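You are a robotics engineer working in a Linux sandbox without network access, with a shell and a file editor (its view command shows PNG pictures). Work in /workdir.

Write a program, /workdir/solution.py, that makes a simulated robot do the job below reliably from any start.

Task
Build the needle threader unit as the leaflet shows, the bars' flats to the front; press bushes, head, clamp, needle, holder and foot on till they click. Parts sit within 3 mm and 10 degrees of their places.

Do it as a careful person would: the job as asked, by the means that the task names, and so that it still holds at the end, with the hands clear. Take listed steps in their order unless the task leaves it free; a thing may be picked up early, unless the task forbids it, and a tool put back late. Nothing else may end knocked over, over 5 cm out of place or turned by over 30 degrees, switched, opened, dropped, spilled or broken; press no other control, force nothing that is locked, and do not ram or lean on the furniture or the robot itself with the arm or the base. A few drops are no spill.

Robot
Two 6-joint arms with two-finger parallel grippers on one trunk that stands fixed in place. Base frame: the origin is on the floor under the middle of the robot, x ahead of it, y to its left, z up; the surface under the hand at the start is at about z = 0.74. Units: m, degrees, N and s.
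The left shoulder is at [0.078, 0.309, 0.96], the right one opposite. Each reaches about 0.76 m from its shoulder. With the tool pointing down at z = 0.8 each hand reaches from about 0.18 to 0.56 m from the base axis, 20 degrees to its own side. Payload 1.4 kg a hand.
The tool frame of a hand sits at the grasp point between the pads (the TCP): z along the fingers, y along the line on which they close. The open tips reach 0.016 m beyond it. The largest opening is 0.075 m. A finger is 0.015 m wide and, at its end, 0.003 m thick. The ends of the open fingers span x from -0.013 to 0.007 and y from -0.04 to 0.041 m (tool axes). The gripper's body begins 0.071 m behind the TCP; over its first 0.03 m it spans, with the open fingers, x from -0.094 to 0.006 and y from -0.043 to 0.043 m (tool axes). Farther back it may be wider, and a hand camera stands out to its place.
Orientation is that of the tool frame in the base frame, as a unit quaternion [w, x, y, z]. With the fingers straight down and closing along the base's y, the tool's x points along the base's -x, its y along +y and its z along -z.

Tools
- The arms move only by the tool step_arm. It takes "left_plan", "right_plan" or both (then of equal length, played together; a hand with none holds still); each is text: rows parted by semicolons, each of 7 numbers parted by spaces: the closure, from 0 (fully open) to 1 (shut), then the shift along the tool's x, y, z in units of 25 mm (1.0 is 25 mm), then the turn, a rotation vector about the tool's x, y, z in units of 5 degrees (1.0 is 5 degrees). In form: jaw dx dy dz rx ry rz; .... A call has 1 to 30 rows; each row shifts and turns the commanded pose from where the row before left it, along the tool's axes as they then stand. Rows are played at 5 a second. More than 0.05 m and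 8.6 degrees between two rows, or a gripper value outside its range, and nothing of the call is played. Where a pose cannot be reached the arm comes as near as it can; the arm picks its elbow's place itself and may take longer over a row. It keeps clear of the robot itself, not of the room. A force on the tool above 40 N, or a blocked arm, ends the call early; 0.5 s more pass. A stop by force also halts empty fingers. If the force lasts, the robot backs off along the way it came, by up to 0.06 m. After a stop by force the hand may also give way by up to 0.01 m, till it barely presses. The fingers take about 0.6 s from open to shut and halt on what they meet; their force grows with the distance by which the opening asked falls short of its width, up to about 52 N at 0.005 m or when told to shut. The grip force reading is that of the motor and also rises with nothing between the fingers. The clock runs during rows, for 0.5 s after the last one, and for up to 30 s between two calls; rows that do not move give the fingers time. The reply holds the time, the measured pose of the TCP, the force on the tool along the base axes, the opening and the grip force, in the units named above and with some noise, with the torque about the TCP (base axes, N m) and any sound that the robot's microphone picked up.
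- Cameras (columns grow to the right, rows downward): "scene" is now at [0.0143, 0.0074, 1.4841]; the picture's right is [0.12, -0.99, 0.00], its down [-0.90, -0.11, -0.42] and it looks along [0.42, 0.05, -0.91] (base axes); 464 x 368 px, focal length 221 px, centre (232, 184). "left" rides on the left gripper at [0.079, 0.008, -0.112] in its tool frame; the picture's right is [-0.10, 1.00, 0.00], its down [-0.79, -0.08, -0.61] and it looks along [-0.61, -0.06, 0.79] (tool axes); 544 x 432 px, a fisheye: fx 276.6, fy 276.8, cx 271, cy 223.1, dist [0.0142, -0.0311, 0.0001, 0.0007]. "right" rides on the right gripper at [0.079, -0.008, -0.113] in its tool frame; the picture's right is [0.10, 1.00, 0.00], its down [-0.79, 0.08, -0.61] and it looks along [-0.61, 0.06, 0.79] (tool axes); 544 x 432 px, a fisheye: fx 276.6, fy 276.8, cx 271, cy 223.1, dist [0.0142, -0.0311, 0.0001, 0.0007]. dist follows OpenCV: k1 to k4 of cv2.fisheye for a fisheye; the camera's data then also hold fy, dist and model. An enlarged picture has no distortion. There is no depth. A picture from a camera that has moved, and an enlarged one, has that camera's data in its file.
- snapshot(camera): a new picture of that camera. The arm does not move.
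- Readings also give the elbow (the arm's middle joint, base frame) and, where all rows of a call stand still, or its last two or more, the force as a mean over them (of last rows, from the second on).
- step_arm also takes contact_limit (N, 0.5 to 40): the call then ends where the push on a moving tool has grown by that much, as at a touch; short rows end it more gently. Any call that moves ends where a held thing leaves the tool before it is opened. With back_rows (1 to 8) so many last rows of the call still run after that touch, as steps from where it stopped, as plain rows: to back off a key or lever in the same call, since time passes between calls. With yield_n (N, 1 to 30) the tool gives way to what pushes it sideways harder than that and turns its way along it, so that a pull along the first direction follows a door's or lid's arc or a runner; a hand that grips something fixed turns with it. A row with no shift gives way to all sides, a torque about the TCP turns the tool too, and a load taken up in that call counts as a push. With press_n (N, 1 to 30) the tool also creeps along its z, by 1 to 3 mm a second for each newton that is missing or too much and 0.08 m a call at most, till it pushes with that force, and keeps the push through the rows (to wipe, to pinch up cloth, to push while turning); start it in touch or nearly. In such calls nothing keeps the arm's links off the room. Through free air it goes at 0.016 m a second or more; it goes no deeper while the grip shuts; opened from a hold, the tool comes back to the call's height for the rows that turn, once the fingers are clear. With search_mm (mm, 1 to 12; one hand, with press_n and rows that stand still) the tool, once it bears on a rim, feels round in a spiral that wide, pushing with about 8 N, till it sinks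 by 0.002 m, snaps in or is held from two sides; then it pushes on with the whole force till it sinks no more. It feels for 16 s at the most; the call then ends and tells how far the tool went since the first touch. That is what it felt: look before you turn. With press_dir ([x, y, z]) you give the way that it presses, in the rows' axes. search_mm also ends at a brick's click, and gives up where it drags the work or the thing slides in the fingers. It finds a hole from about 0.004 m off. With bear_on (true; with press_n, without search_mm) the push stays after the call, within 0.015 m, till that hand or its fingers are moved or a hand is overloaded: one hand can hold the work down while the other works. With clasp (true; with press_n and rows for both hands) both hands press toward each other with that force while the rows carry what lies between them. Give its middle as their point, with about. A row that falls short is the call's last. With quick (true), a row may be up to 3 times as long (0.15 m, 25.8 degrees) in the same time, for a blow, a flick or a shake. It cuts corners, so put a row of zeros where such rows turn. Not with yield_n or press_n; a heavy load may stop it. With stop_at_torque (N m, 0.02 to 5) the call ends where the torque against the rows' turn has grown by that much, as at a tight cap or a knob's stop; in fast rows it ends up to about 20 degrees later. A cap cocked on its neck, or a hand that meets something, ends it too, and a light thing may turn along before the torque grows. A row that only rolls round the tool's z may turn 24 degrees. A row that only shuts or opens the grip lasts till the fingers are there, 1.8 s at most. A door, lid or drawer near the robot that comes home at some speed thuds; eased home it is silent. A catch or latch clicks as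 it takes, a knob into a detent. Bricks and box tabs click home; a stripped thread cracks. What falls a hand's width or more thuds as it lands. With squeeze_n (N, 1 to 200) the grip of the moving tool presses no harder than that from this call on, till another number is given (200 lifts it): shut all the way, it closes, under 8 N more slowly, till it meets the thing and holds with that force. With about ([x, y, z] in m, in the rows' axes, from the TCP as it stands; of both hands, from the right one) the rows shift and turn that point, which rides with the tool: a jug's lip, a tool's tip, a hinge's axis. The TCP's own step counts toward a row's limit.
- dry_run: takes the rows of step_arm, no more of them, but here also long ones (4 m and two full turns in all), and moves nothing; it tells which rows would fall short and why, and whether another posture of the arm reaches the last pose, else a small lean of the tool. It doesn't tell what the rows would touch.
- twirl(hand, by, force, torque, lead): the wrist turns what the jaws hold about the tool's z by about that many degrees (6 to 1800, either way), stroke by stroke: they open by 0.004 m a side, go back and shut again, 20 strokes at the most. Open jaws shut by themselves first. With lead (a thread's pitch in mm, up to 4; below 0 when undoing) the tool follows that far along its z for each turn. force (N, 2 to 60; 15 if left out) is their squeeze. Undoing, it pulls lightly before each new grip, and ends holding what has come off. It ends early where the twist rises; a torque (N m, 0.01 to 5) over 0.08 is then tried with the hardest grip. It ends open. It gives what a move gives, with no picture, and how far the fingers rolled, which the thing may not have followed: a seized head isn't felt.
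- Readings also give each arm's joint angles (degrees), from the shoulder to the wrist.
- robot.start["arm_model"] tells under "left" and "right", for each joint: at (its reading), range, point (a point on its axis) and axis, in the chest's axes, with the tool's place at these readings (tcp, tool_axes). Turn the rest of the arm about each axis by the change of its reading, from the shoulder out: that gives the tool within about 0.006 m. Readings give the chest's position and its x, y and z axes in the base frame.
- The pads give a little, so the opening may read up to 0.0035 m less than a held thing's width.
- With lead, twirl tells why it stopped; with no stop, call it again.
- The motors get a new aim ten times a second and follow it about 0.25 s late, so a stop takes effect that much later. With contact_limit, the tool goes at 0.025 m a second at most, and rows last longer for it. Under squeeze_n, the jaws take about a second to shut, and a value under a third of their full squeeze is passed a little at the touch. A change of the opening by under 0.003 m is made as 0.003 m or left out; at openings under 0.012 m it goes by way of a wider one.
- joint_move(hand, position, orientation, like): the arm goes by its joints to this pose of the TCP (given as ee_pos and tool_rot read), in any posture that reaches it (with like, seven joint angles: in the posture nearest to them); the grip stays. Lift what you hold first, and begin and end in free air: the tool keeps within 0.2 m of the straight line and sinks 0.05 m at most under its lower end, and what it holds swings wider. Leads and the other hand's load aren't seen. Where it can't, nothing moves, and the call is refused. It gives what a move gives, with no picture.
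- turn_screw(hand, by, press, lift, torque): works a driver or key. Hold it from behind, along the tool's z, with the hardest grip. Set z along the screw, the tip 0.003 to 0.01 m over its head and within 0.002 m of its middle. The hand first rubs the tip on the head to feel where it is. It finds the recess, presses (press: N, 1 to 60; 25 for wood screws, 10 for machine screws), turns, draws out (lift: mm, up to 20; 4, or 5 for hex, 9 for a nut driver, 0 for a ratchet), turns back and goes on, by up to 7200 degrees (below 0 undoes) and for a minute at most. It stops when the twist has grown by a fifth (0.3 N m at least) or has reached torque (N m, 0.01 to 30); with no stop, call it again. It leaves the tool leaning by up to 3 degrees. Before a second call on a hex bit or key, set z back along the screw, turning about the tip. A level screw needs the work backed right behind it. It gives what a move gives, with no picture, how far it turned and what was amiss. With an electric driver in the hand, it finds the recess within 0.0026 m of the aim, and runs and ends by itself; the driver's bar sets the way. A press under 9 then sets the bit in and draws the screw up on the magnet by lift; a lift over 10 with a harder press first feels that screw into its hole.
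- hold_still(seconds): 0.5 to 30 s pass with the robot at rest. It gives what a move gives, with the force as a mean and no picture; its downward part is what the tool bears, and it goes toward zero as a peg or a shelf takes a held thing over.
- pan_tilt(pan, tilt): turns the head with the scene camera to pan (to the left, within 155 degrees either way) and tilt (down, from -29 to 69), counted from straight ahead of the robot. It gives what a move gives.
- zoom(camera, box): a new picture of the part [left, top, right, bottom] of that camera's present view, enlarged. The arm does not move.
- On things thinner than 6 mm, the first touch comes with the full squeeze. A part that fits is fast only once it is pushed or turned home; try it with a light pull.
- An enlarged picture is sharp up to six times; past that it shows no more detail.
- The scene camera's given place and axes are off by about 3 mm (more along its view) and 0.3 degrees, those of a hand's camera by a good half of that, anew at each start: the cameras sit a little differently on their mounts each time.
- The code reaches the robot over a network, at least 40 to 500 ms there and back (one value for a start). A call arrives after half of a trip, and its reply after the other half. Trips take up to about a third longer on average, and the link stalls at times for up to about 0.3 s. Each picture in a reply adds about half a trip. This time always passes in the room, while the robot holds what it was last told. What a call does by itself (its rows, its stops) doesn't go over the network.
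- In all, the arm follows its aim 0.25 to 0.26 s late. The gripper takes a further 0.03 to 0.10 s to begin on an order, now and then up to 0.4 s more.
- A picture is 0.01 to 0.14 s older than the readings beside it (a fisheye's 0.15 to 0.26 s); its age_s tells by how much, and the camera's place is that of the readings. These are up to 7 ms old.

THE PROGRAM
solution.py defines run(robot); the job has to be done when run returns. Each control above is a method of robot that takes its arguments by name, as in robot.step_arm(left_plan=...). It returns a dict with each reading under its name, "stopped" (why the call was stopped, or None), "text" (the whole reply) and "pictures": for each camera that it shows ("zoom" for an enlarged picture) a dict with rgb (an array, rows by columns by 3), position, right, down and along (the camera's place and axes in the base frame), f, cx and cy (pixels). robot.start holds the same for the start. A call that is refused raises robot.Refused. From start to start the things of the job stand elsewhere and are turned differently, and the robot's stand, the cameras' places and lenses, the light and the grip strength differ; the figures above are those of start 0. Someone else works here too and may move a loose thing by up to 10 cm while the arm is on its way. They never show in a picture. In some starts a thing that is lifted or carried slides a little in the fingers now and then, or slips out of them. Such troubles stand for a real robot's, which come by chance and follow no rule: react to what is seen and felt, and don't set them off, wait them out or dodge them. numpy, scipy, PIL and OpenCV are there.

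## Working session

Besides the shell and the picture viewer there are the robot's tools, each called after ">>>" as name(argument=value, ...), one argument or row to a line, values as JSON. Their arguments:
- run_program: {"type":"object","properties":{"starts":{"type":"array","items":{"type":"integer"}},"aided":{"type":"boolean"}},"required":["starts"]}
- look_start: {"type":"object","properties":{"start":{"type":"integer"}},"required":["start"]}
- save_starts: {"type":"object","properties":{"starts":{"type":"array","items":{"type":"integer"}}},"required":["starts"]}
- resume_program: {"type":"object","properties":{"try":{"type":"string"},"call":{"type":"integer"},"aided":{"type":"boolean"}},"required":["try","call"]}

Start 0 reads:
time: 0.0
left_ee_pos: [0.2759, 0.4421, 1.0128]
left_tool_rot: [-0.011, -0.008, 1.0, 0.005]
left_force: [-0.6, 0.3, 0.6]
left_ft_torque: [-0.01, 0.03, -0.01]
left_finger_gap: 0.075
left_grip_force: 0.1
left_joint angles: [-28.1, 6.4, 0.0, 90.6, 83.8, 91.1, -27.3]
left_elbow: [0.104, 0.323, 1.2219]
right_ee_pos: [0.2936, -0.1558, 0.9892]
right_tool_rot: [0.002, -0.005, 1.0, 0.013]
right_force: [-0.2, 0.2, -0.3]
right_ft_torque: [0.04, 0.01, 0.0]
right_finger_gap: 0.075
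right_grip_force: 0.0
right_joint angles: [26.8, 8.2, 0.0, 93.7, 77.3, 88.7, 26.2]
right_elbow: [0.1118, -0.2738, 1.221]
chest position: [0.0001, 0.0, 0.9601]
chest axes: [[1.0, 0.0004, 0.0], [-0.0004, 1.0, 0.0], [0.0, 0.0, 1.0]]
head pan, tilt: [7.0, 64.9]
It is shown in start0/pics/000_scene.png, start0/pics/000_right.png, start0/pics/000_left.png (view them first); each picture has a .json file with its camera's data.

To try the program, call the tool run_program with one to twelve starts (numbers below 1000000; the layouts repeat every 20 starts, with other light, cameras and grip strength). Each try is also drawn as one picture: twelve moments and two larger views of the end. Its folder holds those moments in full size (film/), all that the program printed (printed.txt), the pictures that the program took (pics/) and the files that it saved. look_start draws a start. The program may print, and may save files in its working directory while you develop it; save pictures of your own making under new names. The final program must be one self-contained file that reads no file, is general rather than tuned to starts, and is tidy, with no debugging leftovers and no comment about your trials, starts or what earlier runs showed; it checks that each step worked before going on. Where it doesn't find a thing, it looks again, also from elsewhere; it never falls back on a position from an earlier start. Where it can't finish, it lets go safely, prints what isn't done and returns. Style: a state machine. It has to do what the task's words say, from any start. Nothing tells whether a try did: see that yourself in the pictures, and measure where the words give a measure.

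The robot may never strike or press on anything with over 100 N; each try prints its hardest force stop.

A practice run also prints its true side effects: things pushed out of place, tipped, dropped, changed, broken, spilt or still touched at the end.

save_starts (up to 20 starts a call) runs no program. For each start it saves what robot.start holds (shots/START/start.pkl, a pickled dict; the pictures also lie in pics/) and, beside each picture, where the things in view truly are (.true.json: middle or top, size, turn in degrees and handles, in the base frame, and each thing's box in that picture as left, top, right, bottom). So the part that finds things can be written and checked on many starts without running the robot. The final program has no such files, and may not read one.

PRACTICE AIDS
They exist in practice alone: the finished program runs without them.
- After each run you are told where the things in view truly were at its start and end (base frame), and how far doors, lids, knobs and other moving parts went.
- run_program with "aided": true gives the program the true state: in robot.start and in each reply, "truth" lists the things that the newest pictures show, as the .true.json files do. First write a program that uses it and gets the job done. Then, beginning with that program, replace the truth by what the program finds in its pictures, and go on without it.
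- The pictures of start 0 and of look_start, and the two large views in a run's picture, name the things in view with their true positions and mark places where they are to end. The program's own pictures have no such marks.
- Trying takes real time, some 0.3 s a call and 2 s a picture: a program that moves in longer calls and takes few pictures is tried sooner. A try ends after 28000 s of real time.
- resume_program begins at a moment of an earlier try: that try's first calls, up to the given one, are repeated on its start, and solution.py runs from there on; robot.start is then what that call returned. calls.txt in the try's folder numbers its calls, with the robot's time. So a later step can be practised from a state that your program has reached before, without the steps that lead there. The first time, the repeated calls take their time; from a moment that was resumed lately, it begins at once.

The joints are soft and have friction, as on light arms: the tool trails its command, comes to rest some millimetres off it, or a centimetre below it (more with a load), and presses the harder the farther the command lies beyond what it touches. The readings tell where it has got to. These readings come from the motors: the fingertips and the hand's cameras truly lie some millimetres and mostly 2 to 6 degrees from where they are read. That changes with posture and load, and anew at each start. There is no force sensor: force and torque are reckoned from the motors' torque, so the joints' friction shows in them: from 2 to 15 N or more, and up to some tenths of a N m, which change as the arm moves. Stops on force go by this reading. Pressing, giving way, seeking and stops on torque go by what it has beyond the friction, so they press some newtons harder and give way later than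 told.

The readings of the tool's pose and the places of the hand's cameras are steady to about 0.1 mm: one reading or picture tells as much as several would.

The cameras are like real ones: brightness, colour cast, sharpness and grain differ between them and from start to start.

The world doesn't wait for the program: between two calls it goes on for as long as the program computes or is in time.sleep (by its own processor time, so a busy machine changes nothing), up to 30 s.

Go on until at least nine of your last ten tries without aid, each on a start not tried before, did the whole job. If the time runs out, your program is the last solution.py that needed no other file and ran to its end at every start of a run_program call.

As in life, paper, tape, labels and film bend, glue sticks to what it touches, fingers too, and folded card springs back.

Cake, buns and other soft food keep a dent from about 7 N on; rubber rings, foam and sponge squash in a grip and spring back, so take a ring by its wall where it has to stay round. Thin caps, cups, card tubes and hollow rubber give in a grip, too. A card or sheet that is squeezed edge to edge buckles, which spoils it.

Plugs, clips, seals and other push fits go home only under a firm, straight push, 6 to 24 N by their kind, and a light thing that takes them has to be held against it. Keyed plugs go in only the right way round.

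```bash
cd /workdir; ls -laR . | head -50; cat start0/pics/*.json; nproc; free -g; python3 -c "import cv2, scipy, numpy; print(cv2.__version__, scipy.__version__, numpy.__version__)"
```

```text
.:
total 16
drwxr-xr-x  4 agent agent 4096 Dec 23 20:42 .
drwxr-xr-x 22 root  root  4096 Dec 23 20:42 ..
drwxr-xr-x  2 agent agent 4096 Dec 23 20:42 pics
drwxr-xr-x  3 agent agent 4096 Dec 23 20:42 start0

./pics:
total 8
drwxr-xr-x 2 agent agent 4096 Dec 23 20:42 .
drwxr-xr-x 4 agent agent 4096 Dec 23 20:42 ..

./start0:
total 12
drwxr-xr-x 3 agent agent 4096 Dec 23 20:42 .
drwxr-xr-x 4 agent agent 4096 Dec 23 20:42 ..
drwxr-xr-x 2 agent agent 4096 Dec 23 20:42 pics

./start0/pics:
total 972
drwxr-xr-x 2 agent agent   4096 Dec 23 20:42 .
drwxr-xr-x 3 agent agent   4096 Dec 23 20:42 ..
-rw-r--r-- 1 agent agent    274 Jan  1  1970 000_left.json
-rw-r--r-- 1 agent agent 382395 Jan  1  1970 000_left.png
-rw-r--r-- 1 agent agent    274 Jan  1  1970 000_right.json
-rw-r--r-- 1 agent agent 368657 Jan  1  1970 000_right.png
-rw-r--r-- 1 agent agent    198 Jan  1  1970 000_scene.json
-rw-r--r-- 1 agent agent 214989 Jan  1  1970 000_scene.png
{"position": [0.1995, 0.4474, 1.1264], "right": [0.0838, 0.9964, 0.0077], "down": [0.8005, -0.072, 0.5951], "along": [0.5934, -0.0437, -0.8037], "f": 276.6, "cx": 271.0, "cy": 223.1, "fy": 276.8, "dist": [0.0142, -0.0311, 0.0001, 0.0007], "model": "fisheye", "age_s": 0.189}{"position": [0.2146, -0.1671, 1.1011], "right": [-0.1069, 0.994, 0.0246], "down": [0.7838, 0.0691, 0.6171], "along": [0.6117, 0.0852, -0.7865], "f": 276.6, "cx": 271.0, "cy": 223.1, "fy": 276.8, "dist": [0.0142, -0.0311, 0.0001, 0.0007], "model": "fisheye", "age_s": 0.202}{"position": [0.0143, 0.0074, 1.4841], "right": [0.1221, -0.9925, 0.0], "down": [-0.8987, -0.1106, -0.4244],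 "along": [0.4213, 0.0518, -0.9055], "f": 221.1, "cx": 232.0, "cy": 184.0, "age_s": 0.105}2
               total        used        free      shared  buff/cache   available
Mem:               3           0           3           0           0           3
Swap:              0           0           0
4.12.0 1.16.1 2.3.5
```

View /workdir/start0/pics/000_scene.png

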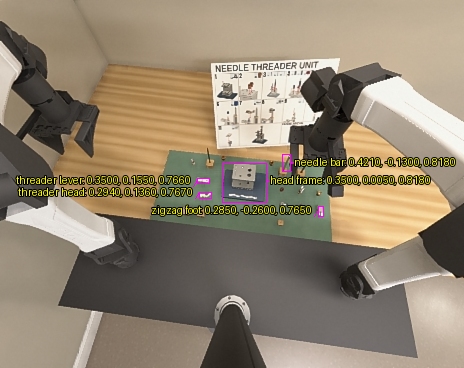

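View /workdir/start0/pics/000_right.png

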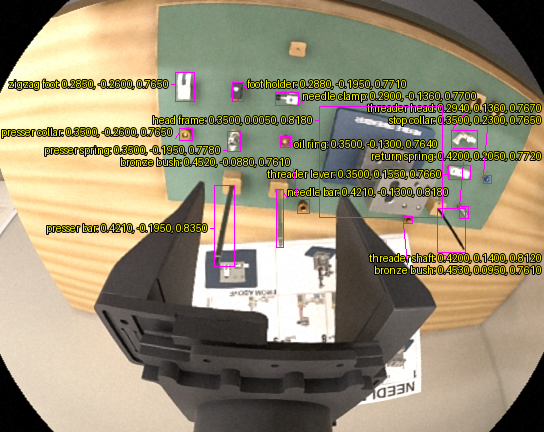

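View /workdir/start0/pics/000_left.png

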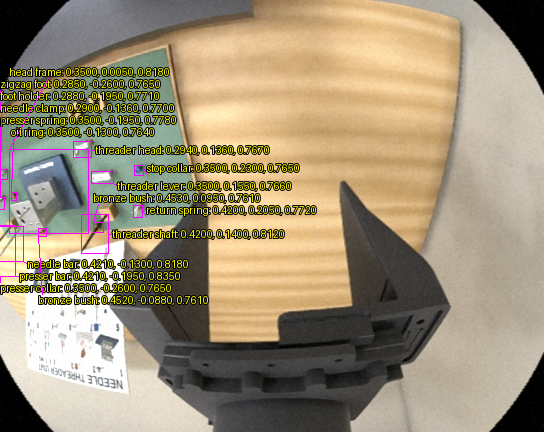

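>>> save_starts(
  starts=[0,1,2,3,4,5,6,7,8,9,10,11,12,13,14,15,16,17,18,19],
)

```text
shots/0: start.pkl, pics/000_scene.true.json, pics/000_right.true.json, pics/000_left.true.json
shots/1: start.pkl, pics/000_scene.true.json, pics/000_right.true.json, pics/000_left.true.json
shots/2: start.pkl, pics/000_scene.true.json, pics/000_right.true.json, pics/000_left.true.json
shots/3: start.pkl, pics/000_scene.true.json, pics/000_right.true.json, pics/000_left.true.json
shots/4: start.pkl, pics/000_scene.true.json, pics/000_right.true.json, pics/000_left.true.json
shots/5: start.pkl, pics/000_scene.true.json, pics/000_right.true.json, pics/000_left.true.json
shots/6: start.pkl, pics/000_scene.true.json, pics/000_right.true.json, pics/000_left.true.json
shots/7: start.pkl, pics/000_scene.true.json, pics/000_right.true.json, pics/000_left.true.json
shots/8: start.pkl, pics/000_scene.true.json, pics/000_right.true.json, pics/000_left.true.json
shots/9: start.pkl, pics/000_scene.true.json, pics/000_right.true.json, pics/000_left.true.json
shots/10: start.pkl, pics/000_scene.true.json, pics/000_right.true.json, pics/000_left.true.json
shots/11: start.pkl, pics/000_scene.true.json, pics/000_right.true.json, pics/000_left.true.json
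shots/12: start.pkl, pics/000_scene.true.json, pics/000_right.true.json, pics/000_left.true.json
shots/13: start.pkl, pics/000_scene.true.json, pics/000_right.true.json, pics/000_left.true.json
shots/14: start.pkl, pics/000_scene.true.json, pics/000_right.true.json, pics/000_left.true.json
shots/15: start.pkl, pics/000_scene.true.json, pics/000_right.true.json, pics/000_left.true.json
shots/16: start.pkl, pics/000_scene.true.json, pics/000_right.true.json, pics/000_left.true.json
shots/17: start.pkl, pics/000_scene.true.json, pics/000_right.true.json, pics/000_left.true.json
shots/18: start.pkl, pics/000_scene.true.json, pics/000_right.true.json, pics/000_left.true.json
shots/19: start.pkl, pics/000_scene.true.json, pics/000_right.true.json, pics/000_left.true.json
```

>>> look_start(
  start=1,
)

```text
time: 0.0
left_ee_pos: [0.3236, 0.2663, 1.0155]
left_tool_rot: [0.006, 0.004, 1.0, -0.008]
left_force: [0.2, 0.4, -0.8]
left_ft_torque: [-0.01, 0.02, 0.04]
left_finger_gap: 0.075
left_grip_force: 0.1
left_joint angles: [5.8, 7.9, 0.0, 87.9, 83.4, 89.2, 5.5]
left_elbow: [0.1161, 0.2942, 1.221]
right_ee_pos: [0.2691, -0.0531, 0.9917]
right_tool_rot: [0.012, -0.009, 1.0, 0.003]
right_force: [-0.3, -0.8, -0.8]
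right_ft_torque: [-0.01, -0.03, -0.03]
right_finger_gap: 0.075
right_grip_force: 0.1
right_joint angles: [44.7, 17.0, 0.0, 82.1, 79.6, 90.7, 43.7]
right_elbow: [0.129, -0.2308, 1.2118]
chest position: [-0.0001, -0.0, 0.9601]
chest axes: [[1.0, 0.0, 0.0], [0.0, 1.0, 0.0], [0.0, 0.0, 1.0]]
head pan, tilt: [6.9, 61.4]
pictures: runs/002_start1/pics/000_scene.png, runs/002_start1/pics/000_right.png, runs/002_start1/pics/000_left.png
```

```bash
cd /workdir; cat shots/0/pics/000_scene.true.json; echo; cat shots/0/pics/000_right.true.json; echo; python3 -c "
import pickle
s=pickle.load(open('shots/0/start.pkl','rb'))
for k,v in s.items():
    if k=='pictures':
        for c,p in v.items():
            print(c,{a:(b if a!='rgb' else b.shape) for a,b in p.items()})
    else: print(k,':',v)
"
```

```text
{"time_s": 0.0, "things": [{"name": "threader shaft", "centre": [0.42, 0.14, 0.812], "size": [0.005, 0.004, 0.118], "yaw": -90.0, "tilt": 0, "foot_top_z": [0.753, 0.87]}, {"name": "needle bar", "centre": [0.421, -0.13, 0.818], "size": [0.007, 0.006, 0.13], "yaw": -90.0, "tilt": 0, "foot_top_z": [0.753, 0.883], "box": [282, 154, 290, 171]}, {"name": "presser bar", "centre": [0.421, -0.195, 0.835], "size": [0.007, 0.006, 0.164], "yaw": -90.0, "tilt": 0, "foot_top_z": [0.753, 0.917]}, {"name": "oil ring", "centre": [0.35, -0.13, 0.764], "size": [0.014, 0.014, 0.007], "yaw": -90.0, "tilt": 0, "foot_top_z": [0.761, 0.768]}, {"name": "presser spring", "centre": [0.35, -0.195, 0.778], "size": [0.013, 0.013, 0.034], "yaw": -90.0, "tilt": 0, "foot_top_z": [0.761, 0.795]}, {"name": "presser collar", "centre": [0.35, -0.26, 0.765], "size": [0.014, 0.014, 0.008], "yaw": -90.0, "tilt": 0, "foot_top_z": [0.761, 0.769]}, {"name": "return spring", "centre": [0.42, 0.205, 0.772], "size": [0.01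, 0.01, 0.022], "yaw": -90.0, "tilt": 0, "foot_top_z": [0.761, 0.783]}, {"name": "threader lever", "centre": [0.35, 0.155, 0.766], "size": [0.042, 0.013, 0.01], "yaw": -90.0, "tilt": 0, "foot_top_z": [0.761, 0.771], "box": [197, 178, 209, 183]}, {"name": "stop collar", "centre": [0.35, 0.23, 0.765], "size": [0.011, 0.011, 0.008], "yaw": -90.0, "tilt": 0, "foot_top_z": [0.761, 0.769]}, {"name": "bronze bush", "centre": [0.452, -0.088, 0.761], "size": [0.016, 0.016, 0.017], "yaw": 123.0, "tilt": 0, "foot_top_z": [0.753, 0.77]}, {"name": "bronze bush", "centre": [0.453, 0.095, 0.761], "size": [0.016, 0.016, 0.017], "yaw": -6.0, "tilt": 0, "foot_top_z": [0.753, 0.77]}, {"name": "threader head", "centre": [0.294, 0.136, 0.767], "size": [0.037, 0.018, 0.012], "yaw": -90.0, "tilt": 0, "foot_top_z": [0.761, 0.773], "box": [199, 192, 211, 198]}, {"name": "needle clamp", "centre": [0.29, -0.136, 0.77], "size": [0.026, 0.01, 0.018], "yaw": -90.0, "tilt": 0, "foot_top_z": [0.761, 0.779]}, {"name": "foot holder", "centre": [0.288, -0.195, 0.771], "size": [0.012, 0.022, 0.02], "yaw": -90.0, "tilt": 0, "foot_top_z": [0.761, 0.78]}, {"name": "zigzag foot", "centre": [0.285, -0.26, 0.765], "size": [0.016, 0.033, 0.009], "yaw": -90.0, "tilt": 0, "foot_top_z": [0.761, 0.77], "box": [318, 206, 323, 216]}, {"name": "head frame", "centre": [0.35, 0.005, 0.818], "size": [0.15, 0.11, 0.13], "yaw": -90.0, "tilt": 0, "foot_top_z": [0.753, 0.883], "box": [222, 163, 266, 202]}]}
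{"time_s": 0.0, "things": [{"name": "threader shaft", "centre": [0.42, 0.14, 0.812], "size": [0.005, 0.004, 0.118], "yaw": -90.0, "tilt": 0, "foot_top_z": [0.753, 0.87], "box": [437, 208, 465, 252]}, {"name": "needle bar", "centre": [0.421, -0.13, 0.818], "size": [0.007, 0.006, 0.13], "yaw": -90.0, "tilt": 0, "foot_top_z": [0.753, 0.883], "box": [276, 189, 283, 247]}, {"name": "presser bar", "centre": [0.421, -0.195, 0.835], "size": [0.007, 0.006, 0.164], "yaw": -90.0, "tilt": 0, "foot_top_z": [0.753, 0.917], "box": [214, 185, 234, 266]}, {"name": "oil ring", "centre": [0.35, -0.13, 0.764], "size": [0.014, 0.014, 0.007], "yaw": -90.0, "tilt": 0, "foot_top_z": [0.761, 0.768], "box": [280, 136, 290, 147]}, {"name": "presser spring", "centre": [0.35, -0.195, 0.778], "size": [0.013, 0.013, 0.034], "yaw": -90.0, "tilt": 0, "foot_top_z": [0.761, 0.795], "box": [227, 131, 240, 151]}, {"name": "presser collar", "centre": [0.35, -0.26, 0.765], "size": [0.014, 0.014, 0.008], "yaw": -90.0, "tilt": 0, "foot_top_z": [0.761, 0.769], "box": [179, 128, 192, 140]}, {"name": "return spring", "centre": [0.42, 0.205, 0.772], "size": [0.01, 0.01, 0.022], "yaw": -90.0, "tilt": 0, "foot_top_z": [0.761, 0.783], "box": [459, 206, 468, 218]}, {"name": "threader lever", "centre": [0.35, 0.155, 0.766], "size": [0.042, 0.013, 0.01], "yaw": -90.0, "tilt": 0, "foot_top_z": [0.761, 0.771], "box": [448, 165, 470, 179]}, {"name": "stop collar", "centre": [0.35, 0.23, 0.765], "size": [0.011, 0.011, 0.008], "yaw": -90.0, "tilt": 0, "foot_top_z": [0.761, 0.769], "box": [483, 175, 491, 183]}, {"name": "bronze bush", "centre": [0.452, -0.088, 0.761], "size": [0.016, 0.016, 0.017], "yaw": 123.0, "tilt": 0, "foot_top_z": [0.753, 0.77], "box": [297, 199, 309, 213]}, {"name": "bronze bush", "centre": [0.453, 0.095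, 0.761], "size": [0.016, 0.016, 0.017], "yaw": -6.0, "tilt": 0, "foot_top_z": [0.753, 0.77], "box": [403, 216, 412, 223]}, {"name": "threader head", "centre": [0.294, 0.136, 0.767], "size": [0.037, 0.018, 0.012], "yaw": -90.0, "tilt": 0, "foot_top_z": [0.761, 0.773], "box": [451, 130, 477, 148]}, {"name": "needle clamp", "centre": [0.29, -0.136, 0.77], "size": [0.026, 0.01, 0.018], "yaw": -90.0, "tilt": 0, "foot_top_z": [0.761, 0.779], "box": [275, 92, 298, 105]}, {"name": "foot holder", "centre": [0.288, -0.195, 0.771], "size": [0.012, 0.022, 0.02], "yaw": -90.0, "tilt": 0, "foot_top_z": [0.761, 0.78], "box": [232, 82, 243, 101]}, {"name": "zigzag foot", "centre": [0.285, -0.26, 0.765], "size": [0.016, 0.033, 0.009], "yaw": -90.0, "tilt": 0, "foot_top_z": [0.761, 0.77], "box": [175, 72, 194, 101]}, {"name": "head frame", "centre": [0.35, 0.005, 0.818], "size": [0.15, 0.11, 0.13], "yaw": -90.0, "tilt": 0, "foot_top_z": [0.753, 0.883], "box": [319, 106, 442, 217]}]}
stopped : None
text : time: 0.0
left_ee_pos: [0.2759, 0.4421, 1.0128]
left_tool_rot: [-0.011, -0.008, 1.0, 0.005]
left_force: [-0.6, 0.3, 0.6]
left_ft_torque: [-0.01, 0.03, -0.01]
left_finger_gap: 0.075
left_grip_force: 0.1
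left_joint angles: [-28.1, 6.4, 0.0, 90.6, 83.8, 91.1, -27.3]
left_elbow: [0.104, 0.323, 1.2219]
right_ee_pos: [0.2936, -0.1558, 0.9892]
right_tool_rot: [0.002, -0.005, 1.0, 0.013]
right_force: [-0.2, 0.2, -0.3]
right_ft_torque: [0.04, 0.01, 0.0]
right_finger_gap: 0.075
right_grip_force: 0.0
right_joint angles: [26.8, 8.2, 0.0, 93.7, 77.3, 88.7, 26.2]
right_elbow: [0.1118, -0.2738, 1.221]
chest position: [0.0001, 0.0, 0.9601]
chest axes: [[1.0, 0.0004, 0.0], [-0.0004, 1.0, 0.0], [0.0, 0.0, 1.0]]
head pan, tilt: [7.0, 64.9]
time : 0.0
left_ee_pos : [0.2759, 0.4421, 1.0128]
left_tool_rot : [-0.011, -0.008, 1.0, 0.005]
left_force : [-0.6, 0.3, 0.6]
left_ft_torque : [-0.01, 0.03, -0.01]
left_finger_gap : 0.075
left_grip_force : 0.1
left_joint angles : [-28.1, 6.4, 0.0, 90.6, 83.8, 91.1, -27.3]
left_elbow : [0.104, 0.323, 1.2219]
right_ee_pos : [0.2936, -0.1558, 0.9892]
right_tool_rot : [0.002, -0.005, 1.0, 0.013]
right_force : [-0.2, 0.2, -0.3]
right_ft_torque : [0.04, 0.01, 0.0]
right_finger_gap : 0.075
right_grip_force : 0.0
right_joint angles : [26.8, 8.2, 0.0, 93.7, 77.3, 88.7, 26.2]
right_elbow : [0.1118, -0.2738, 1.221]
chest position : [0.0001, 0.0, 0.9601]
chest axes : [[1.0, 0.0004, 0.0], [-0.0004, 1.0, 0.0], [0.0, 0.0, 1.0]]
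head pan, tilt : [7.0, 64.9]
scene {'position': array([0.0143, 0.0074, 1.4841]), 'right': array([ 0.1221, -0.9925,  0.    ]), 'down': array([-0.8987, -0.1106, -0.4244]), 'along': array([ 0.4213,  0.0518, -0.9055]), 'f': 221.1, 'cx': 232.0, 'cy': 184.0, 'age_s': 0.105, 'rgb': (368, 464, 3)}
right {'position': array([ 0.2146, -0.1671,  1.1011]), 'right': array([-0.1069,  0.994 ,  0.0246]), 'down': array([0.7838, 0.0691, 0.6171]), 'along': array([ 0.6117,  0.0852, -0.7865]), 'f': 276.6, 'cx': 271.0, 'cy': 223.1, 'fy': 276.8, 'dist': array([ 0.0142, -0.0311,  0.0001,  0.0007]), 'model': 'fisheye', 'age_s': 0.202, 'rgb': (432, 544, 3)}
left {'position': array([0.1995, 0.4474, 1.1264]), 'right': array([0.0838, 0.9964, 0.0077]), 'down': array([ 0.8005, -0.072 ,  0.5951]), 'along': array([ 0.5934, -0.0437, -0.8037]), 'f': 276.6, 'cx': 271.0, 'cy': 223.1, 'fy': 276.8, 'dist': array([ 0.0142, -0.0311,  0.0001,  0.0007]), 'model': 'fisheye', 'age_s': 0.189, 'rgb': (432, 544, 3)}
arm_model : {'left': {'at': [-28.15, 6.42, 0.0, 90.6, 83.8, 91.12, -27.3], 'range': [[-148.0, 173.0], [-88.0, 118.0], [0.0, 0.0], [2.0, 175.0], [-88.0, 88.0], [2.0, 178.0], [-118.0, 118.0]], 'point': [[0.06, 0.3, -0.0409], [0.0776, 0.3094, 0.0], [0.0776, 0.3094, 0.0], [0.1037, 0.3233, 0.2623], [0.3245, 0.4415, 0.2919], [0.3584, 0.4597, 0.2174], [0.3228, 0.4414, 0.1827]], 'axis': [[0.0, 0.0, -1.0], [-0.4718, 0.8817, 0.0], [0.0, 0.0, 0.0], [-0.4718, 0.8817, 0.0], [-0.4718, 0.8817, 0.0], [0.8816, 0.4717, -0.0143], [0.0218, -0.0104, 0.9997]], 'slides': [False, False, False, False, False, False, False], 'tcp': [0.276, 0.4421, 0.0527], 'tool_axes': [[-0.9997, -0.0147, 0.0216], [-0.0145, 0.9998, 0.0108], [-0.0218, 0.0104, -0.9997]]}, 'right': {'at': [26.82, 8.2, 0.0, 93.68, 77.33, 88.75, 26.23], 'range': [[-148.0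, 173.0], [-88.0, 118.0], [0.0, 0.0], [2.0, 175.0], [-88.0, 88.0], [2.0, 178.0], [-118.0, 118.0]], 'point': [[0.06, -0.3, -0.0409], [0.0778, -0.291, 0.0], [0.0778, -0.291, 0.0], [0.1114, -0.274, 0.2613], [0.3364, -0.1602, 0.2696], [0.3726, -0.142, 0.1962], [0.3374, -0.1589, 0.1603]], 'axis': [[0.0, 0.0, 1.0], [-0.4511, 0.8925, 0.0], [0.0, 0.0, 0.0], [-0.4511, 0.8925, 0.0], [-0.4511, 0.8925, 0.0], [-0.8924, -0.4511, -0.0139], [0.0025, 0.0258, -0.9997]], 'slides': [False, False, False, False, False, False, False], 'tcp': [0.2938, -0.156, 0.0292], 'tool_axes': [[-0.9999, -0.0103, -0.0028], [-0.0104, 0.9996, 0.0258], [0.0025, 0.0258, -0.9997]]}}
```

View /workdir/runs/002_start1/pics/000_scene.png

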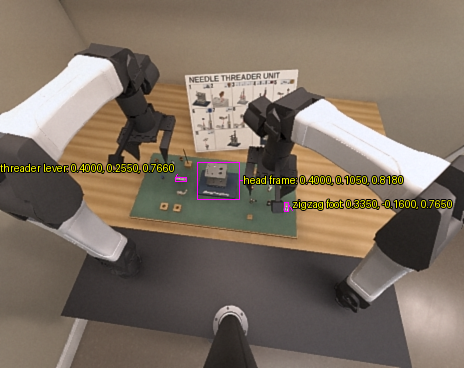

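```bash
cd /workdir; cat > /tmp/lay.py <<'E'
import json,pickle
for i in range(20):
    t=json.load(open(f'shots/{i}/pics/000_scene.true.json'))['things']
    s=pickle.load(open(f'shots/{i}/start.pkl','rb'))
    hf=[x for x in t if x['name']=='head frame'][0]
    print(i,len(t),hf['centre'],hf['yaw'],s['left_ee_pos'],s['right_ee_pos'],s['head pan, tilt'],s['chest position'])
    print('   ',' '.join(f"{x['name'].split()[0][:4]}{x['name'].split()[1][:3]}({(x['centre'][0]-hf['centre'][0])*1000:.0f},{(x['centre'][1]-hf['centre'][1])*1000:.0f},{x['yaw']:.0f})" for x in t))
E
python3 /tmp/lay.py
```

```text
0 16 [0.35, 0.005, 0.818] -90.0 [0.2759, 0.4421, 1.0128] [0.2936, -0.1558, 0.9892] [7.0, 64.9] [0.0001, 0.0, 0.9601]
    thresha(70,135,-90) needbar(71,-135,-90) presbar(71,-200,-90) oilrin(0,-135,-90) presspr(0,-200,-90) prescol(0,-265,-90) retuspr(70,200,-90) threlev(0,150,-90) stopcol(0,225,-90) bronbus(102,-93,123) bronbus(103,90,-6) threhea(-56,131,-90) needcla(-60,-141,-90) foothol(-62,-200,-90) zigzfoo(-65,-265,-90) headfra(0,0,-90)
1 16 [0.4, 0.105, 0.818] -90.0 [0.3236, 0.2663, 1.0155] [0.2691, -0.0531, 0.9917] [6.9, 61.4] [-0.0001, -0.0, 0.9601]
    thresha(70,135,-90) needbar(71,-135,-90) presbar(71,-200,-90) oilrin(0,-135,-90) presspr(0,-200,-90) prescol(0,-265,-90) retuspr(70,200,-90) threlev(0,150,-90) stopcol(0,225,-90) bronbus(74,271,26) bronbus(96,172,84) threhea(-55,131,-90) needcla(-60,-141,-90) foothol(-62,-200,-90) zigzfoo(-65,-265,-90) headfra(0,0,-90)
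2 16 [0.45, 0.055, 0.818] -90.0 [0.3319, 0.2204, 0.9883] [0.2778, -0.4321, 0.9869] [12.0, 59.9] [-0.0, 0.0, 0.96]
    thresha(70,135,-90) needbar(71,-135,-90) presbar(71,-200,-90) oilrin(0,-135,-90) presspr(0,-200,-90) prescol(0,-265,-90) retuspr(70,200,-90) threlev(0,150,-90) stopcol(0,225,-90) bronbus(124,229,59) bronbus(-71,212,-52) threhea(-55,131,-90) needcla(-60,-141,-90) foothol(-62,-200,-90) zigzfoo(-65,-265,-90) headfra(0,0,-90)
3 16 [0.35, -0.045, 0.818] -90.0 [0.2641, 0.0615, 0.9911] [0.288, -0.169, 1.0141] [-11.3, 62.1] [-0.0002, 0.0, 0.9601]
    thresha(70,135,-90) needbar(71,-135,-90) presbar(71,-200,-90) oilrin(0,-135,-90) presspr(0,-200,-90) prescol(0,-265,-90) retuspr(70,200,-90) threlev(0,150,-90) stopcol(0,225,-90) bronbus(68,101,-30) bronbus(108,213,-81) threhea(-55,131,-90) needcla(-60,-141,-90) foothol(-62,-200,-90) zigzfoo(-65,-265,-90) headfra(0,0,-90)
4 16 [0.5, 0.105, 0.818] -90.0 [0.3298, 0.2222, 0.9896] [0.2878, -0.4139, 0.9862] [21.7, 62.9] [-0.0001, 0.0001, 0.9601]
    thresha(70,135,-90) needbar(71,-135,-90) presbar(71,-200,-90) oilrin(0,-135,-90) presspr(0,-200,-90) prescol(0,-265,-90) retuspr(70,200,-90) threlev(0,150,-90) stopcol(0,225,-90) bronbus(50,252,-161) bronbus(-97,-96,-150) threhea(-56,131,-90) needcla(-60,-141,-90) foothol(-62,-200,-90) zigzfoo(-65,-265,-90) headfra(0,0,-90)
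5 16 [0.4, 0.005, 0.818] -90.0 [0.2609, 0.459, 0.986] [0.3009, -0.1387, 0.9901] [0.9, 63.2] [0.0001, 0.0, 0.96]
    thresha(70,135,-90) needbar(71,-135,-90) presbar(71,-200,-90) oilrin(0,-135,-90) presspr(0,-200,-90) prescol(0,-265,-90) retuspr(70,200,-90) threlev(0,150,-90) stopcol(0,225,-90) bronbus(-169,140,-23) bronbus(123,89,126) threhea(-55,131,-90) needcla(-60,-141,-90) foothol(-62,-200,-90) zigzfoo(-65,-265,-90) headfra(0,0,-90)
6 16 [0.4, 0.105, 0.818] -90.0 [0.2913, 0.1625, 1.0266] [0.2601, -0.0878, 0.9897] [3.6, 59.1] [-0.0, 0.0, 0.96]
    thresha(70,135,-90) needbar(71,-135,-90) presbar(71,-200,-90) oilrin(0,-135,-90) presspr(0,-200,-90) prescol(0,-265,-90) retuspr(70,200,-90) threlev(0,150,-90) stopcol(0,225,-90) bronbus(-30,-129,-160) bronbus(134,228,63) threhea(-56,131,-90) needcla(-60,-141,-90) foothol(-62,-200,-90) zigzfoo(-65,-265,-90) headfra(0,0,-90)
7 16 [0.45, 0.005, 0.818] -90.0 [0.2586, 0.0832, 1.025] [0.2476, -0.1098, 1.0232] [-2.4, 59.3] [0.0, -0.0001, 0.9598]
    thresha(70,135,-90) needbar(71,-135,-90) presbar(71,-200,-90) oilrin(0,-135,-90) presspr(0,-200,-90) prescol(0,-265,-90) retuspr(70,200,-90) threlev(0,150,-90) stopcol(0,225,-90) bronbus(-144,217,-97) bronbus(-161,53,149) threhea(-55,131,-90) needcla(-60,-141,-90) foothol(-62,-200,-90) zigzfoo(-65,-265,-90) headfra(0,0,-90)Traceback (most recent call last):
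  File "/tmp/lay.py", line 5, in <module>
    hf=[x for x in t if x['name']=='head frame'][0]
       ~~~~~~~~~~~~~~~~~~~~~~~~~~~~~~~~~~~~~~~~~^^^
IndexError: list index out of range
```

```bash
cd /workdir; cat > /tmp/lay.py <<'E'
import json,pickle
for i in range(20):
    s=pickle.load(open(f'shots/{i}/start.pkl','rb'))
    best=[]
    for c in ('scene','left','right'):
        t=json.load(open(f'shots/{i}/pics/000_{c}.true.json'))['things']
        if len(t)>len(best): best=t
    t=best
    hf=[x for x in t if x['name']=='head frame']
    if not hf: print(i,len(t),[(x['name'],x['centre']) for x in t]); continue
    hf=hf[0]
    print(i,len(t),hf['centre'],hf['yaw'],s['left_ee_pos'],s['right_ee_pos'],s['head pan, tilt'])
    if i>7: print('   ',' '.join(f"{x['name'].split()[0][:4]}{x['name'].split()[1][:3]}({(x['centre'][0]-hf['centre'][0])*1000:.0f},{(x['centre'][1]-hf['centre'][1])*1000:.0f},{x['yaw']:.0f})" for x in t))
E
python3 /tmp/lay.py
cat > solution.py <<'E'
import numpy as np
from PIL import Image
def run(robot):
    def save(r,name):
        p=r['pictures']
        for k in p: Image.fromarray(np.asarray(p[k]['rgb'])).save(f'{name}_{k}.png')
    print(robot.start.keys())
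    r=robot.pan_tilt(pan=0,tilt=45); print(r['text']); print(r['pictures'].keys())
    r=robot.snapshot(camera='scene'); save(r,'s0')
E
```

```text
0 16 [0.35, 0.005, 0.818] -90.0 [0.2759, 0.4421, 1.0128] [0.2936, -0.1558, 0.9892] [7.0, 64.9]
1 16 [0.4, 0.105, 0.818] -90.0 [0.3236, 0.2663, 1.0155] [0.2691, -0.0531, 0.9917] [6.9, 61.4]
2 16 [0.45, 0.055, 0.818] -90.0 [0.3319, 0.2204, 0.9883] [0.2778, -0.4321, 0.9869] [12.0, 59.9]
3 16 [0.35, -0.045, 0.818] -90.0 [0.2641, 0.0615, 0.9911] [0.288, -0.169, 1.0141] [-11.3, 62.1]
4 16 [0.5, 0.105, 0.818] -90.0 [0.3298, 0.2222, 0.9896] [0.2878, -0.4139, 0.9862] [21.7, 62.9]
5 16 [0.4, 0.005, 0.818] -90.0 [0.2609, 0.459, 0.986] [0.3009, -0.1387, 0.9901] [0.9, 63.2]
6 16 [0.4, 0.105, 0.818] -90.0 [0.2913, 0.1625, 1.0266] [0.2601, -0.0878, 0.9897] [3.6, 59.1]
7 16 [0.45, 0.005, 0.818] -90.0 [0.2586, 0.0832, 1.025] [0.2476, -0.1098, 1.0232] [-2.4, 59.3]
8 13 [('threader shaft', [0.57, 0.14, 0.812]), ('needle bar', [0.571, -0.13, 0.818]), ('presser bar', [0.571, -0.195, 0.835]), ('oil ring', [0.5, -0.13, 0.764]), ('presser spring', [0.5, -0.195, 0.778]), ('presser collar', [0.5, -0.26, 0.765]), ('threader lever', [0.5, 0.155, 0.766]), ('stop collar', [0.5, 0.23, 0.765]), ('bronze bush', [0.394, 0.079, 0.761]), ('threader head', [0.444, 0.136, 0.767]), ('needle clamp', [0.44, -0.136, 0.77]), ('foot holder', [0.438, -0.195, 0.771]), ('zigzag foot', [0.435, -0.26, 0.765])]
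9 16 [0.35, -0.045, 0.818] -90.0 [0.2724, 0.0417, 0.9916] [0.3114, -0.3053, 1.0093] [-15.5, 62.4]
    thresha(70,135,-90) needbar(71,-135,-90) presbar(71,-200,-90) oilrin(0,-135,-90) presspr(0,-200,-90) prescol(0,-265,-90) retuspr(70,200,-90) threlev(0,150,-90) stopcol(0,225,-90) bronbus(-113,-211,116) bronbus(-83,54,-131) threhea(-55,131,-90) needcla(-60,-141,-90) foothol(-62,-200,-90) zigzfoo(-65,-265,-90) headfra(0,0,-90)
10 16 [0.45, 0.105, 0.818] -90.0 [0.3117, 0.2401, 0.9897] [0.2846, -0.4188, 0.9857] [13.9, 51.6]
    thresha(70,135,-90) needbar(71,-135,-90) presbar(71,-200,-90) oilrin(0,-135,-90) presspr(0,-200,-90) prescol(0,-265,-90) retuspr(70,200,-90) threlev(0,150,-90) stopcol(0,225,-90) bronbus(-137,72,-65) bronbus(-155,228,6) threhea(-56,131,-90) needcla(-60,-141,-90) foothol(-62,-200,-90) zigzfoo(-65,-265,-90) headfra(0,0,-90)
11 16 [('threader shaft', [0.42, 0.29, 0.812]), ('needle bar', [0.421, 0.02, 0.818]), ('presser bar', [0.421, -0.045, 0.835]), ('oil ring', [0.35, 0.02, 0.764]), ('presser spring', [0.35, -0.045, 0.778]), ('presser collar', [0.35, -0.11, 0.765]), ('return spring', [0.42, 0.355, 0.772]), ('threader lever', [0.35, 0.305, 0.766]), ('stop collar', [0.35, 0.38, 0.765]), ('bronze bush', [0.386, 0.278, 0.761]), ('bronze bush', [0.231, 0.145, 0.761]), ('threader head', [0.295, 0.286, 0.767]), ('needle clamp', [0.29, 0.014, 0.77]), ('machine needle', [0.23, 0.02, 0.772]), ('foot holder', [0.288, -0.045, 0.771]), ('zigzag foot', [0.285, -0.11, 0.765])]
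12 16 [0.45, 0.005, 0.818] -90.0 [0.2902, 0.1656, 0.9886] [0.2999, -0.1473, 0.9888] [-18.4, 53.7]
    thresha(70,135,-90) needbar(71,-135,-90) presbar(71,-200,-90) oilrin(0,-135,-90) presspr(0,-200,-90) prescol(0,-265,-90) retuspr(70,200,-90) threlev(0,150,-90) stopcol(0,225,-90) bronbus(96,227,-4) bronbus(-158,4,31) threhea(-56,131,-90) needcla(-60,-141,-90) foothol(-62,-200,-90) zigzfoo(-65,-265,-90) headfra(0,0,-90)
13 16 [('threader shaft', [0.42, 0.24, 0.812]), ('needle bar', [0.421, -0.03, 0.818]), ('presser bar', [0.421, -0.095, 0.835]), ('oil ring', [0.35, -0.03, 0.764]), ('presser spring', [0.35, -0.095, 0.778]), ('presser collar', [0.35, -0.16, 0.765]), ('return spring', [0.42, 0.305, 0.772]), ('threader lever', [0.35, 0.255, 0.766]), ('stop collar', [0.35, 0.33, 0.765]), ('bronze bush', [0.507, 0.235, 0.748]), ('bronze bush', [0.409, 0.003, 0.761]), ('threader head', [0.294, 0.236, 0.767]), ('needle clamp', [0.29, -0.036, 0.77]), ('machine needle', [0.23, -0.03, 0.772]), ('foot holder', [0.288, -0.095, 0.771]), ('zigzag foot', [0.285, -0.16, 0.765])]
14 16 [0.4, 0.155, 0.818] -90.0 [0.3121, 0.2796, 1.031] [0.3059, -0.3784, 1.0088] [32.1, 63.1]
    thresha(70,135,-90) needbar(71,-135,-90) presbar(71,-200,-90) oilrin(0,-135,-90) presspr(0,-200,-90) prescol(0,-265,-90) retuspr(70,200,-90) threlev(0,150,-90) stopcol(0,225,-90) bronbus(-88,194,-128) bronbus(-95,232,135) threhea(-55,131,-90) needcla(-60,-141,-90) foothol(-62,-200,-90) zigzfoo(-65,-265,-90) headfra(0,0,-90)
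15 16 [0.35, 0.005, 0.818] -90.0 [0.263, 0.0812, 0.9904] [0.3004, -0.1427, 0.9899] [4.8, 58.9]
    thresha(70,135,-90) needbar(71,-135,-90) presbar(71,-200,-90) oilrin(0,-135,-90) presspr(0,-200,-90) prescol(0,-265,-90) retuspr(70,200,-90) threlev(0,150,-90) stopcol(0,225,-90) bronbus(136,-76,15) bronbus(17,-100,57) threhea(-56,131,-90) needcla(-60,-141,-90) foothol(-62,-200,-90) zigzfoo(-65,-265,-90) headfra(0,0,-90)
16 16 [0.4, -0.045, 0.818] -90.0 [0.2714, 0.0454, 1.0164] [0.3265, -0.2279, 0.9883] [-18.7, 53.6]
    thresha(70,135,-90) needbar(71,-135,-90) presbar(71,-200,-90) oilrin(0,-135,-90) presspr(0,-200,-90) prescol(0,-265,-90) retuspr(70,200,-90) threlev(0,150,-90) stopcol(0,225,-90) bronbus(98,64,-63) bronbus(-109,-57,-47) threhea(-55,131,-90) needcla(-60,-141,-90) foothol(-62,-200,-90) zigzfoo(-65,-265,-90) headfra(0,0,-90)
17 16 [0.35, -0.045, 0.818] -90.0 [0.2637, 0.0819, 0.9902] [0.3329, -0.2124, 0.9892] [-3.1, 65.2]
    thresha(70,135,-90) needbar(71,-135,-90) presbar(71,-200,-90) oilrin(0,-135,-90) presspr(0,-200,-90) prescol(0,-265,-90) retuspr(70,200,-90) threlev(0,150,-90) stopcol(0,225,-90) bronbus(49,164,164) bronbus(-140,1,79) threhea(-55,131,-90) needcla(-60,-141,-90) foothol(-62,-200,-90) zigzfoo(-65,-265,-90) headfra(0,0,-90)
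18 14 [('threader shaft', [0.57, 0.24, 0.812]), ('needle bar', [0.571, -0.03, 0.818]), ('presser bar', [0.571, -0.095, 0.835]), ('oil ring', [0.5, -0.03, 0.764]), ('presser spring', [0.5, -0.095, 0.778]), ('presser collar', [0.5, -0.16, 0.765]), ('threader lever', [0.5, 0.255, 0.766]), ('stop collar', [0.5, 0.33, 0.765]), ('bronze bush', [0.58, 0.019, 0.761]), ('bronze bush', [0.328, 0.066, 0.761]), ('threader head', [0.444, 0.236, 0.767]), ('needle clamp', [0.44, -0.036, 0.77]), ('foot holder', [0.438, -0.095, 0.771]), ('zigzag foot', [0.435, -0.16, 0.765])]
19 16 [0.5, 0.155, 0.818] -90.0 [0.2874, 0.2722, 0.9892] [0.296, -0.3974, 0.9866] [21.5, 47.8]
    thresha(70,135,-90) needbar(71,-135,-90) presbar(71,-200,-90) oilrin(0,-135,-90) presspr(0,-200,-90) prescol(0,-265,-90) retuspr(70,200,-90) threlev(0,150,-90) stopcol(0,225,-90) bronbus(117,187,-171) bronbus(-153,157,-14) threhea(-56,131,-90) needcla(-60,-141,-90) foothol(-62,-200,-90) zigzfoo(-65,-265,-90) headfra(0,0,-90)
```

```bash
cd /workdir; cat > solution.py <<'E'
import numpy as np
from PIL import Image
def run(robot):
    def save(r,name):
        p=r['pictures']
        for k in p: Image.fromarray(np.asarray(p[k]['rgb'])).save(f'{name}_{k}.png')
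    print(robot.start.keys())
    r=robot.joint_move(hand='right',position=[0.25,-0.42,1.0],orientation=[0,0,1,0]); print(r['text']); print(r['pictures'].keys())
    r=robot.pan_tilt(pan=0,tilt=50); print(r['text']); print(r['pictures'].keys())
    r=robot.snapshot(camera='scene'); print(r['text'])
    r=robot.zoom(camera='scene',box=[150,110,320,240]); print(r['text'], r['pictures']['zoom']['rgb'].shape)
    for x in (160,205,250):
        for y in (120,165):
            r=robot.zoom(camera='scene',box=[x,y,x+70,y+56])
    r=robot.zoom(camera='scene',box=[200,205,270,275])
    r=robot.zoom(camera='scene',box=[135,205,205,275])
    r=robot.zoom(camera='scene',box=[265,205,345,285])
E
```

```text
(no output)
```

>>> run_program(
  starts=[0],
)

```text
start 0: the program ran to its end; ended at 4 s after 13 calls; force stops 0; side effects: none; picture: runs/003_start0/film.png
truly, at the start (base frame, m): threader shaft middle [0.42, 0.14, 0.812], turned -90.0 degrees; needle bar middle [0.421, -0.13, 0.818], turned -90.0 degrees; presser bar middle [0.421, -0.195, 0.835], turned -90.0 degrees; oil ring middle [0.35, -0.13, 0.764], turned -90.0 degrees; presser spring middle [0.35, -0.195, 0.778], turned -90.0 degrees; presser collar middle [0.35, -0.26, 0.765], turned -90.0 degrees; return spring middle [0.42, 0.205, 0.772], turned -90.0 degrees; threader lever middle [0.35, 0.155, 0.766], turned -90.0 degrees; stop collar middle [0.35, 0.23, 0.765], turned -90.0 degrees; bronze bush middle [0.452, -0.088, 0.761], turned 123.0 degrees; bronze bush middle [0.453, 0.095, 0.761], turned -6.0 degrees; threader head middle [0.294, 0.136, 0.767], turned -90.0 degrees; needle clamp middle [0.29, -0.136, 0.77], turned -90.0 degrees; foot holder middle [0.288,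 -0.195, 0.771], turned -90.0 degrees; zigzag foot middle [0.285, -0.26, 0.765], turned -90.0 degrees; head frame middle [0.35, 0.005, 0.818], turned -90.0 degrees
truly, at the end (base frame, m): threader shaft middle [0.42, 0.14, 0.812], turned -90.0 degrees; needle bar middle [0.421, -0.13, 0.818], turned -90.0 degrees; presser bar middle [0.421, -0.195, 0.835], turned -90.0 degrees; oil ring middle [0.35, -0.13, 0.764], turned -90.0 degrees; presser spring middle [0.35, -0.195, 0.778], turned -90.0 degrees; presser collar middle [0.35, -0.26, 0.765], turned -90.0 degrees; return spring middle [0.42, 0.205, 0.772], turned -90.0 degrees; threader lever middle [0.35, 0.155, 0.766], turned -90.0 degrees; stop collar middle [0.35, 0.23, 0.765], turned -90.0 degrees; bronze bush middle [0.452, -0.088, 0.761], turned 123.0 degrees; bronze bush middle [0.453, 0.095, 0.761], turned -6.0 degrees; threader head middle [0.294, 0.136, 0.767], turned -90.0 degrees; needle clamp middle [0.29, -0.136, 0.77], turned -90.0 degrees; foot holder middle [0.288, -0.195, 0.771], turned -90.0 degrees; zigzag foot middle [0.285, -0.26, 0.765], turned -90.0 degrees
dict_keys(['stopped', 'text', 'time', 'left_ee_pos', 'left_tool_rot', 'left_force', 'left_ft_torque', 'left_finger_gap', 'left_grip_force', 'left_joint angles', 'left_elbow', 'right_ee_pos', 'right_tool_rot', 'right_force', 'right_ft_torque', 'right_finger_gap', 'right_grip_force', 'right_joint angles', 'right_elbow', 'chest position', 'chest axes', 'head pan, tilt', 'pictures', 'arm_model'])
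time: 1.4
left_ee_pos: [0.276, 0.442, 1.0128]
left_tool_rot: [-0.011, -0.008, 1.0, 0.005]
left_force: [0.4, 0.0, 0.2]
left_ft_torque: [0.01, -0.04, 0.02]
left_finger_gap: 0.075
left_grip_force: 0.0
left_joint angles: [-28.2, 6.4, 0.0, 90.6, 83.8, 91.1, -27.3]
left_elbow: [0.104, 0.323, 1.2219]
right_ee_pos: [0.2588, -0.4226, 0.9986]
right_tool_rot: [0.009, 0.023, 1.0, -0.004]
right_force: [2.3, -1.1, 1.2]
right_ft_torque: [-0.02, -0.05, -0.03]
right_finger_gap: 0.075
right_grip_force: 0.0
right_joint angles: [-27.1, -0.7, 0.0, 100.9, 78.7, 90.0, -24.6]
right_elbow: [0.075, -0.3081, 1.2239]
chest position: [0.0001, 0.0, 0.9601]
chest axes: [[1.0, -0.0001, 0.0], [0.0001, 1.0, 0.0], [0.0, 0.0, 1.0]]
head pan, tilt: [7.0, 64.9]
dict_keys([])
time: 2.6
left_ee_pos: [0.276, 0.4421, 1.0128]
left_tool_rot: [-0.011, -0.008, 1.0, 0.005]
left_force: [0.6, 0.6, -0.8]
left_ft_torque: [0.02, 0.01, 0.02]
left_finger_gap: 0.075
left_grip_force: 0.2
left_joint angles: [-28.2, 6.4, 0.0, 90.6, 83.8, 91.1, -27.3]
left_elbow: [0.104, 0.323, 1.2219]
right_ee_pos: [0.2584, -0.4241, 0.9986]
right_tool_rot: [0.007, 0.007, 1.0, -0.004]
right_force: [2.3, 0.4, 1.3]
right_ft_torque: [-0.01, -0.06, -0.04]
right_finger_gap: 0.075
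right_grip_force: 0.0
right_joint angles: [-27.2, -0.7, 0.0, 101.0, 78.8, 90.0, -26.4]
right_elbow: [0.075, -0.3081, 1.2239]
chest position: [0.0001, 0.0, 0.9601]
chest axes: [[1.0, 0.0, 0.0], [0.0, 1.0, 0.0], [0.0, 0.0, 1.0]]
head pan, tilt: [0.0, 50.1]
dict_keys([])
taken
2.73 times; it has an f, cx and cy of its own (368, 464, 3)
```

```bash
cd /workdir; ls -R runs/003_start0 | head -60; cat runs/003_start0/calls.txt; cat runs/003_start0/pics/002_zoom.json
```

```text
runs/003_start0:
calls.txt
film
film.png
pics
printed.txt
solution.py

runs/003_start0/film:
00_0s.png
01_0s.png
02_0s.png
03_3s.png
04_3s.png
05_3s.png
06_3s.png
07_3s.png
08_3s.png
09_4s.png
10_4s.png
11_4s.png

runs/003_start0/pics:
000_left.json
000_left.png
000_right.json
000_right.png
000_scene.json
000_scene.png
003_scene.json
003_scene.png
004_zoom.json
004_zoom.png
005_zoom.json
005_zoom.png
006_zoom.json
006_zoom.png
007_zoom.json
007_zoom.png
008_zoom.json
008_zoom.png
009_zoom.json
009_zoom.png
010_zoom.json
010_zoom.png
011_zoom.json
011_zoom.png
012_zoom.json
012_zoom.png
013_zoom.json
013_zoom.png
1 1.4 s joint_move
2 2.6 s pan_tilt
3 2.7 s snapshot
4 2.9 s zoom
5 3.0 s zoom
6 3.2 s zoom
7 3.3 s zoom
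8 3.4 s zoom
9 3.6 s zoom
10 3.7 s zoom
11 3.8 s zoom
12 4.0 s zoom
13 4.1 s zoomcat: runs/003_start0/pics/002_zoom.json: No such file or directory
```

View /workdir/runs/003_start0/film.png

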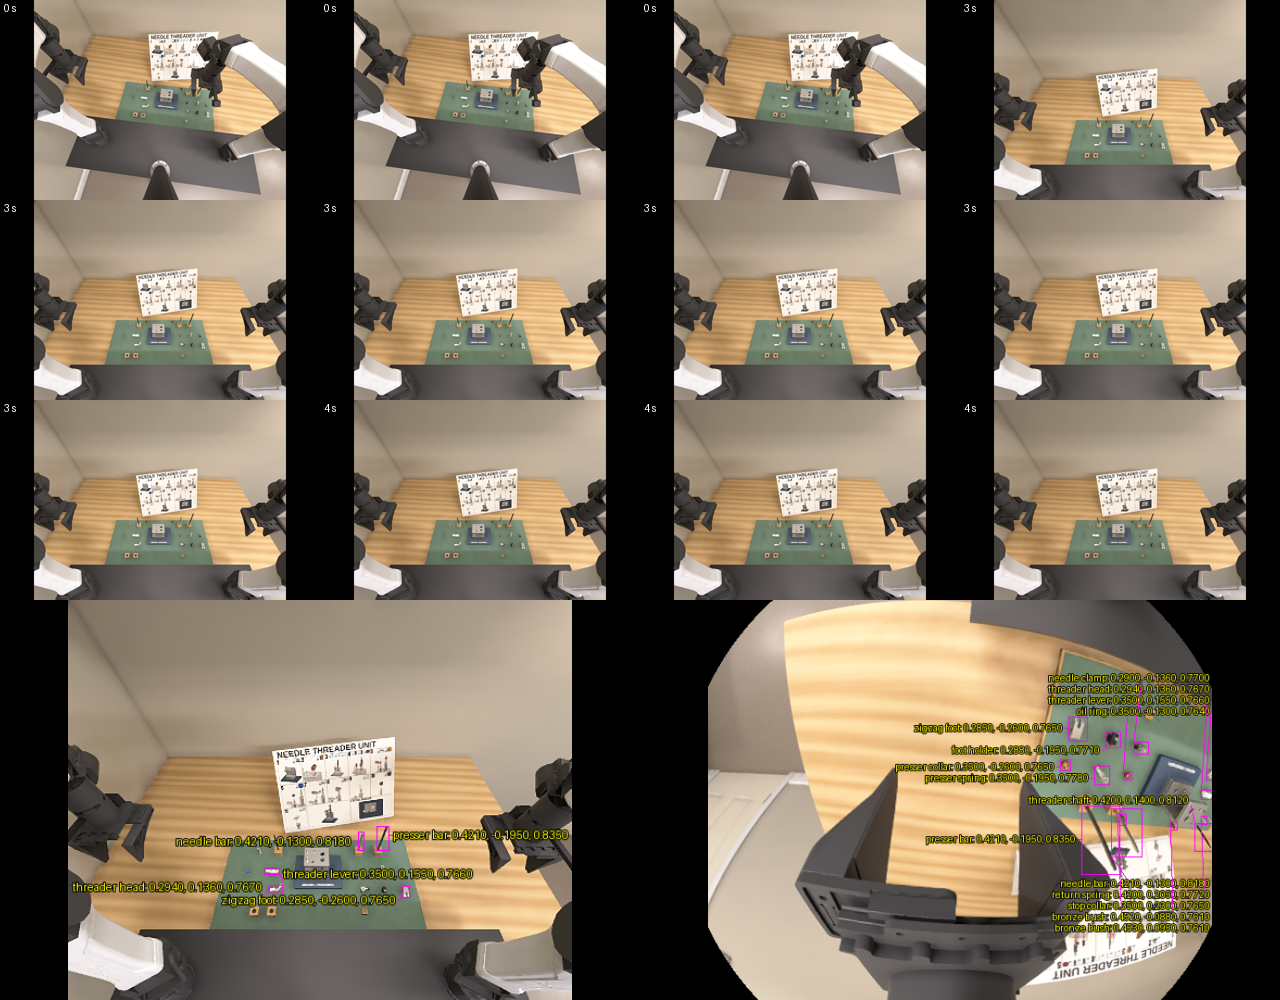

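```bash
cd /workdir; python3 -c "
from PIL import Image
import glob
ims=[Image.open(f'runs/003_start0/pics/{i:03d}_zoom.png') for i in range(5,14)]
print([i.size for i in ims])
W,H=ims[0].size
M=Image.new('RGB',(W*3,H*2))
for k in range(6):
    M.paste(ims[k],((k//2)*W,(k%2)*H))
M.save('/tmp/leaf.png')
M=Image.new('RGB',(W*3,H))
for j,k in enumerate((7,6,8)): M.paste(ims[k],(j*W,0))
M.save('/tmp/parts.png')
"; cat runs/003_start0/pics/005_zoom.json
```

```text
[(464, 368), (464, 368), (464, 368), (464, 368), (464, 368), (464, 368), (464, 368), (464, 368), (464, 368)]
{"position": [0.0309, -0.0001, 1.502], "right": [-0.0005, -1.0, 0.0], "down": [-0.7672, 0.0004, -0.6415], "along": [0.6415, -0.0003, -0.7672], "f": 1453.0, "cx": 475.1, "cy": 420.6, "age_s": 0.102}
```

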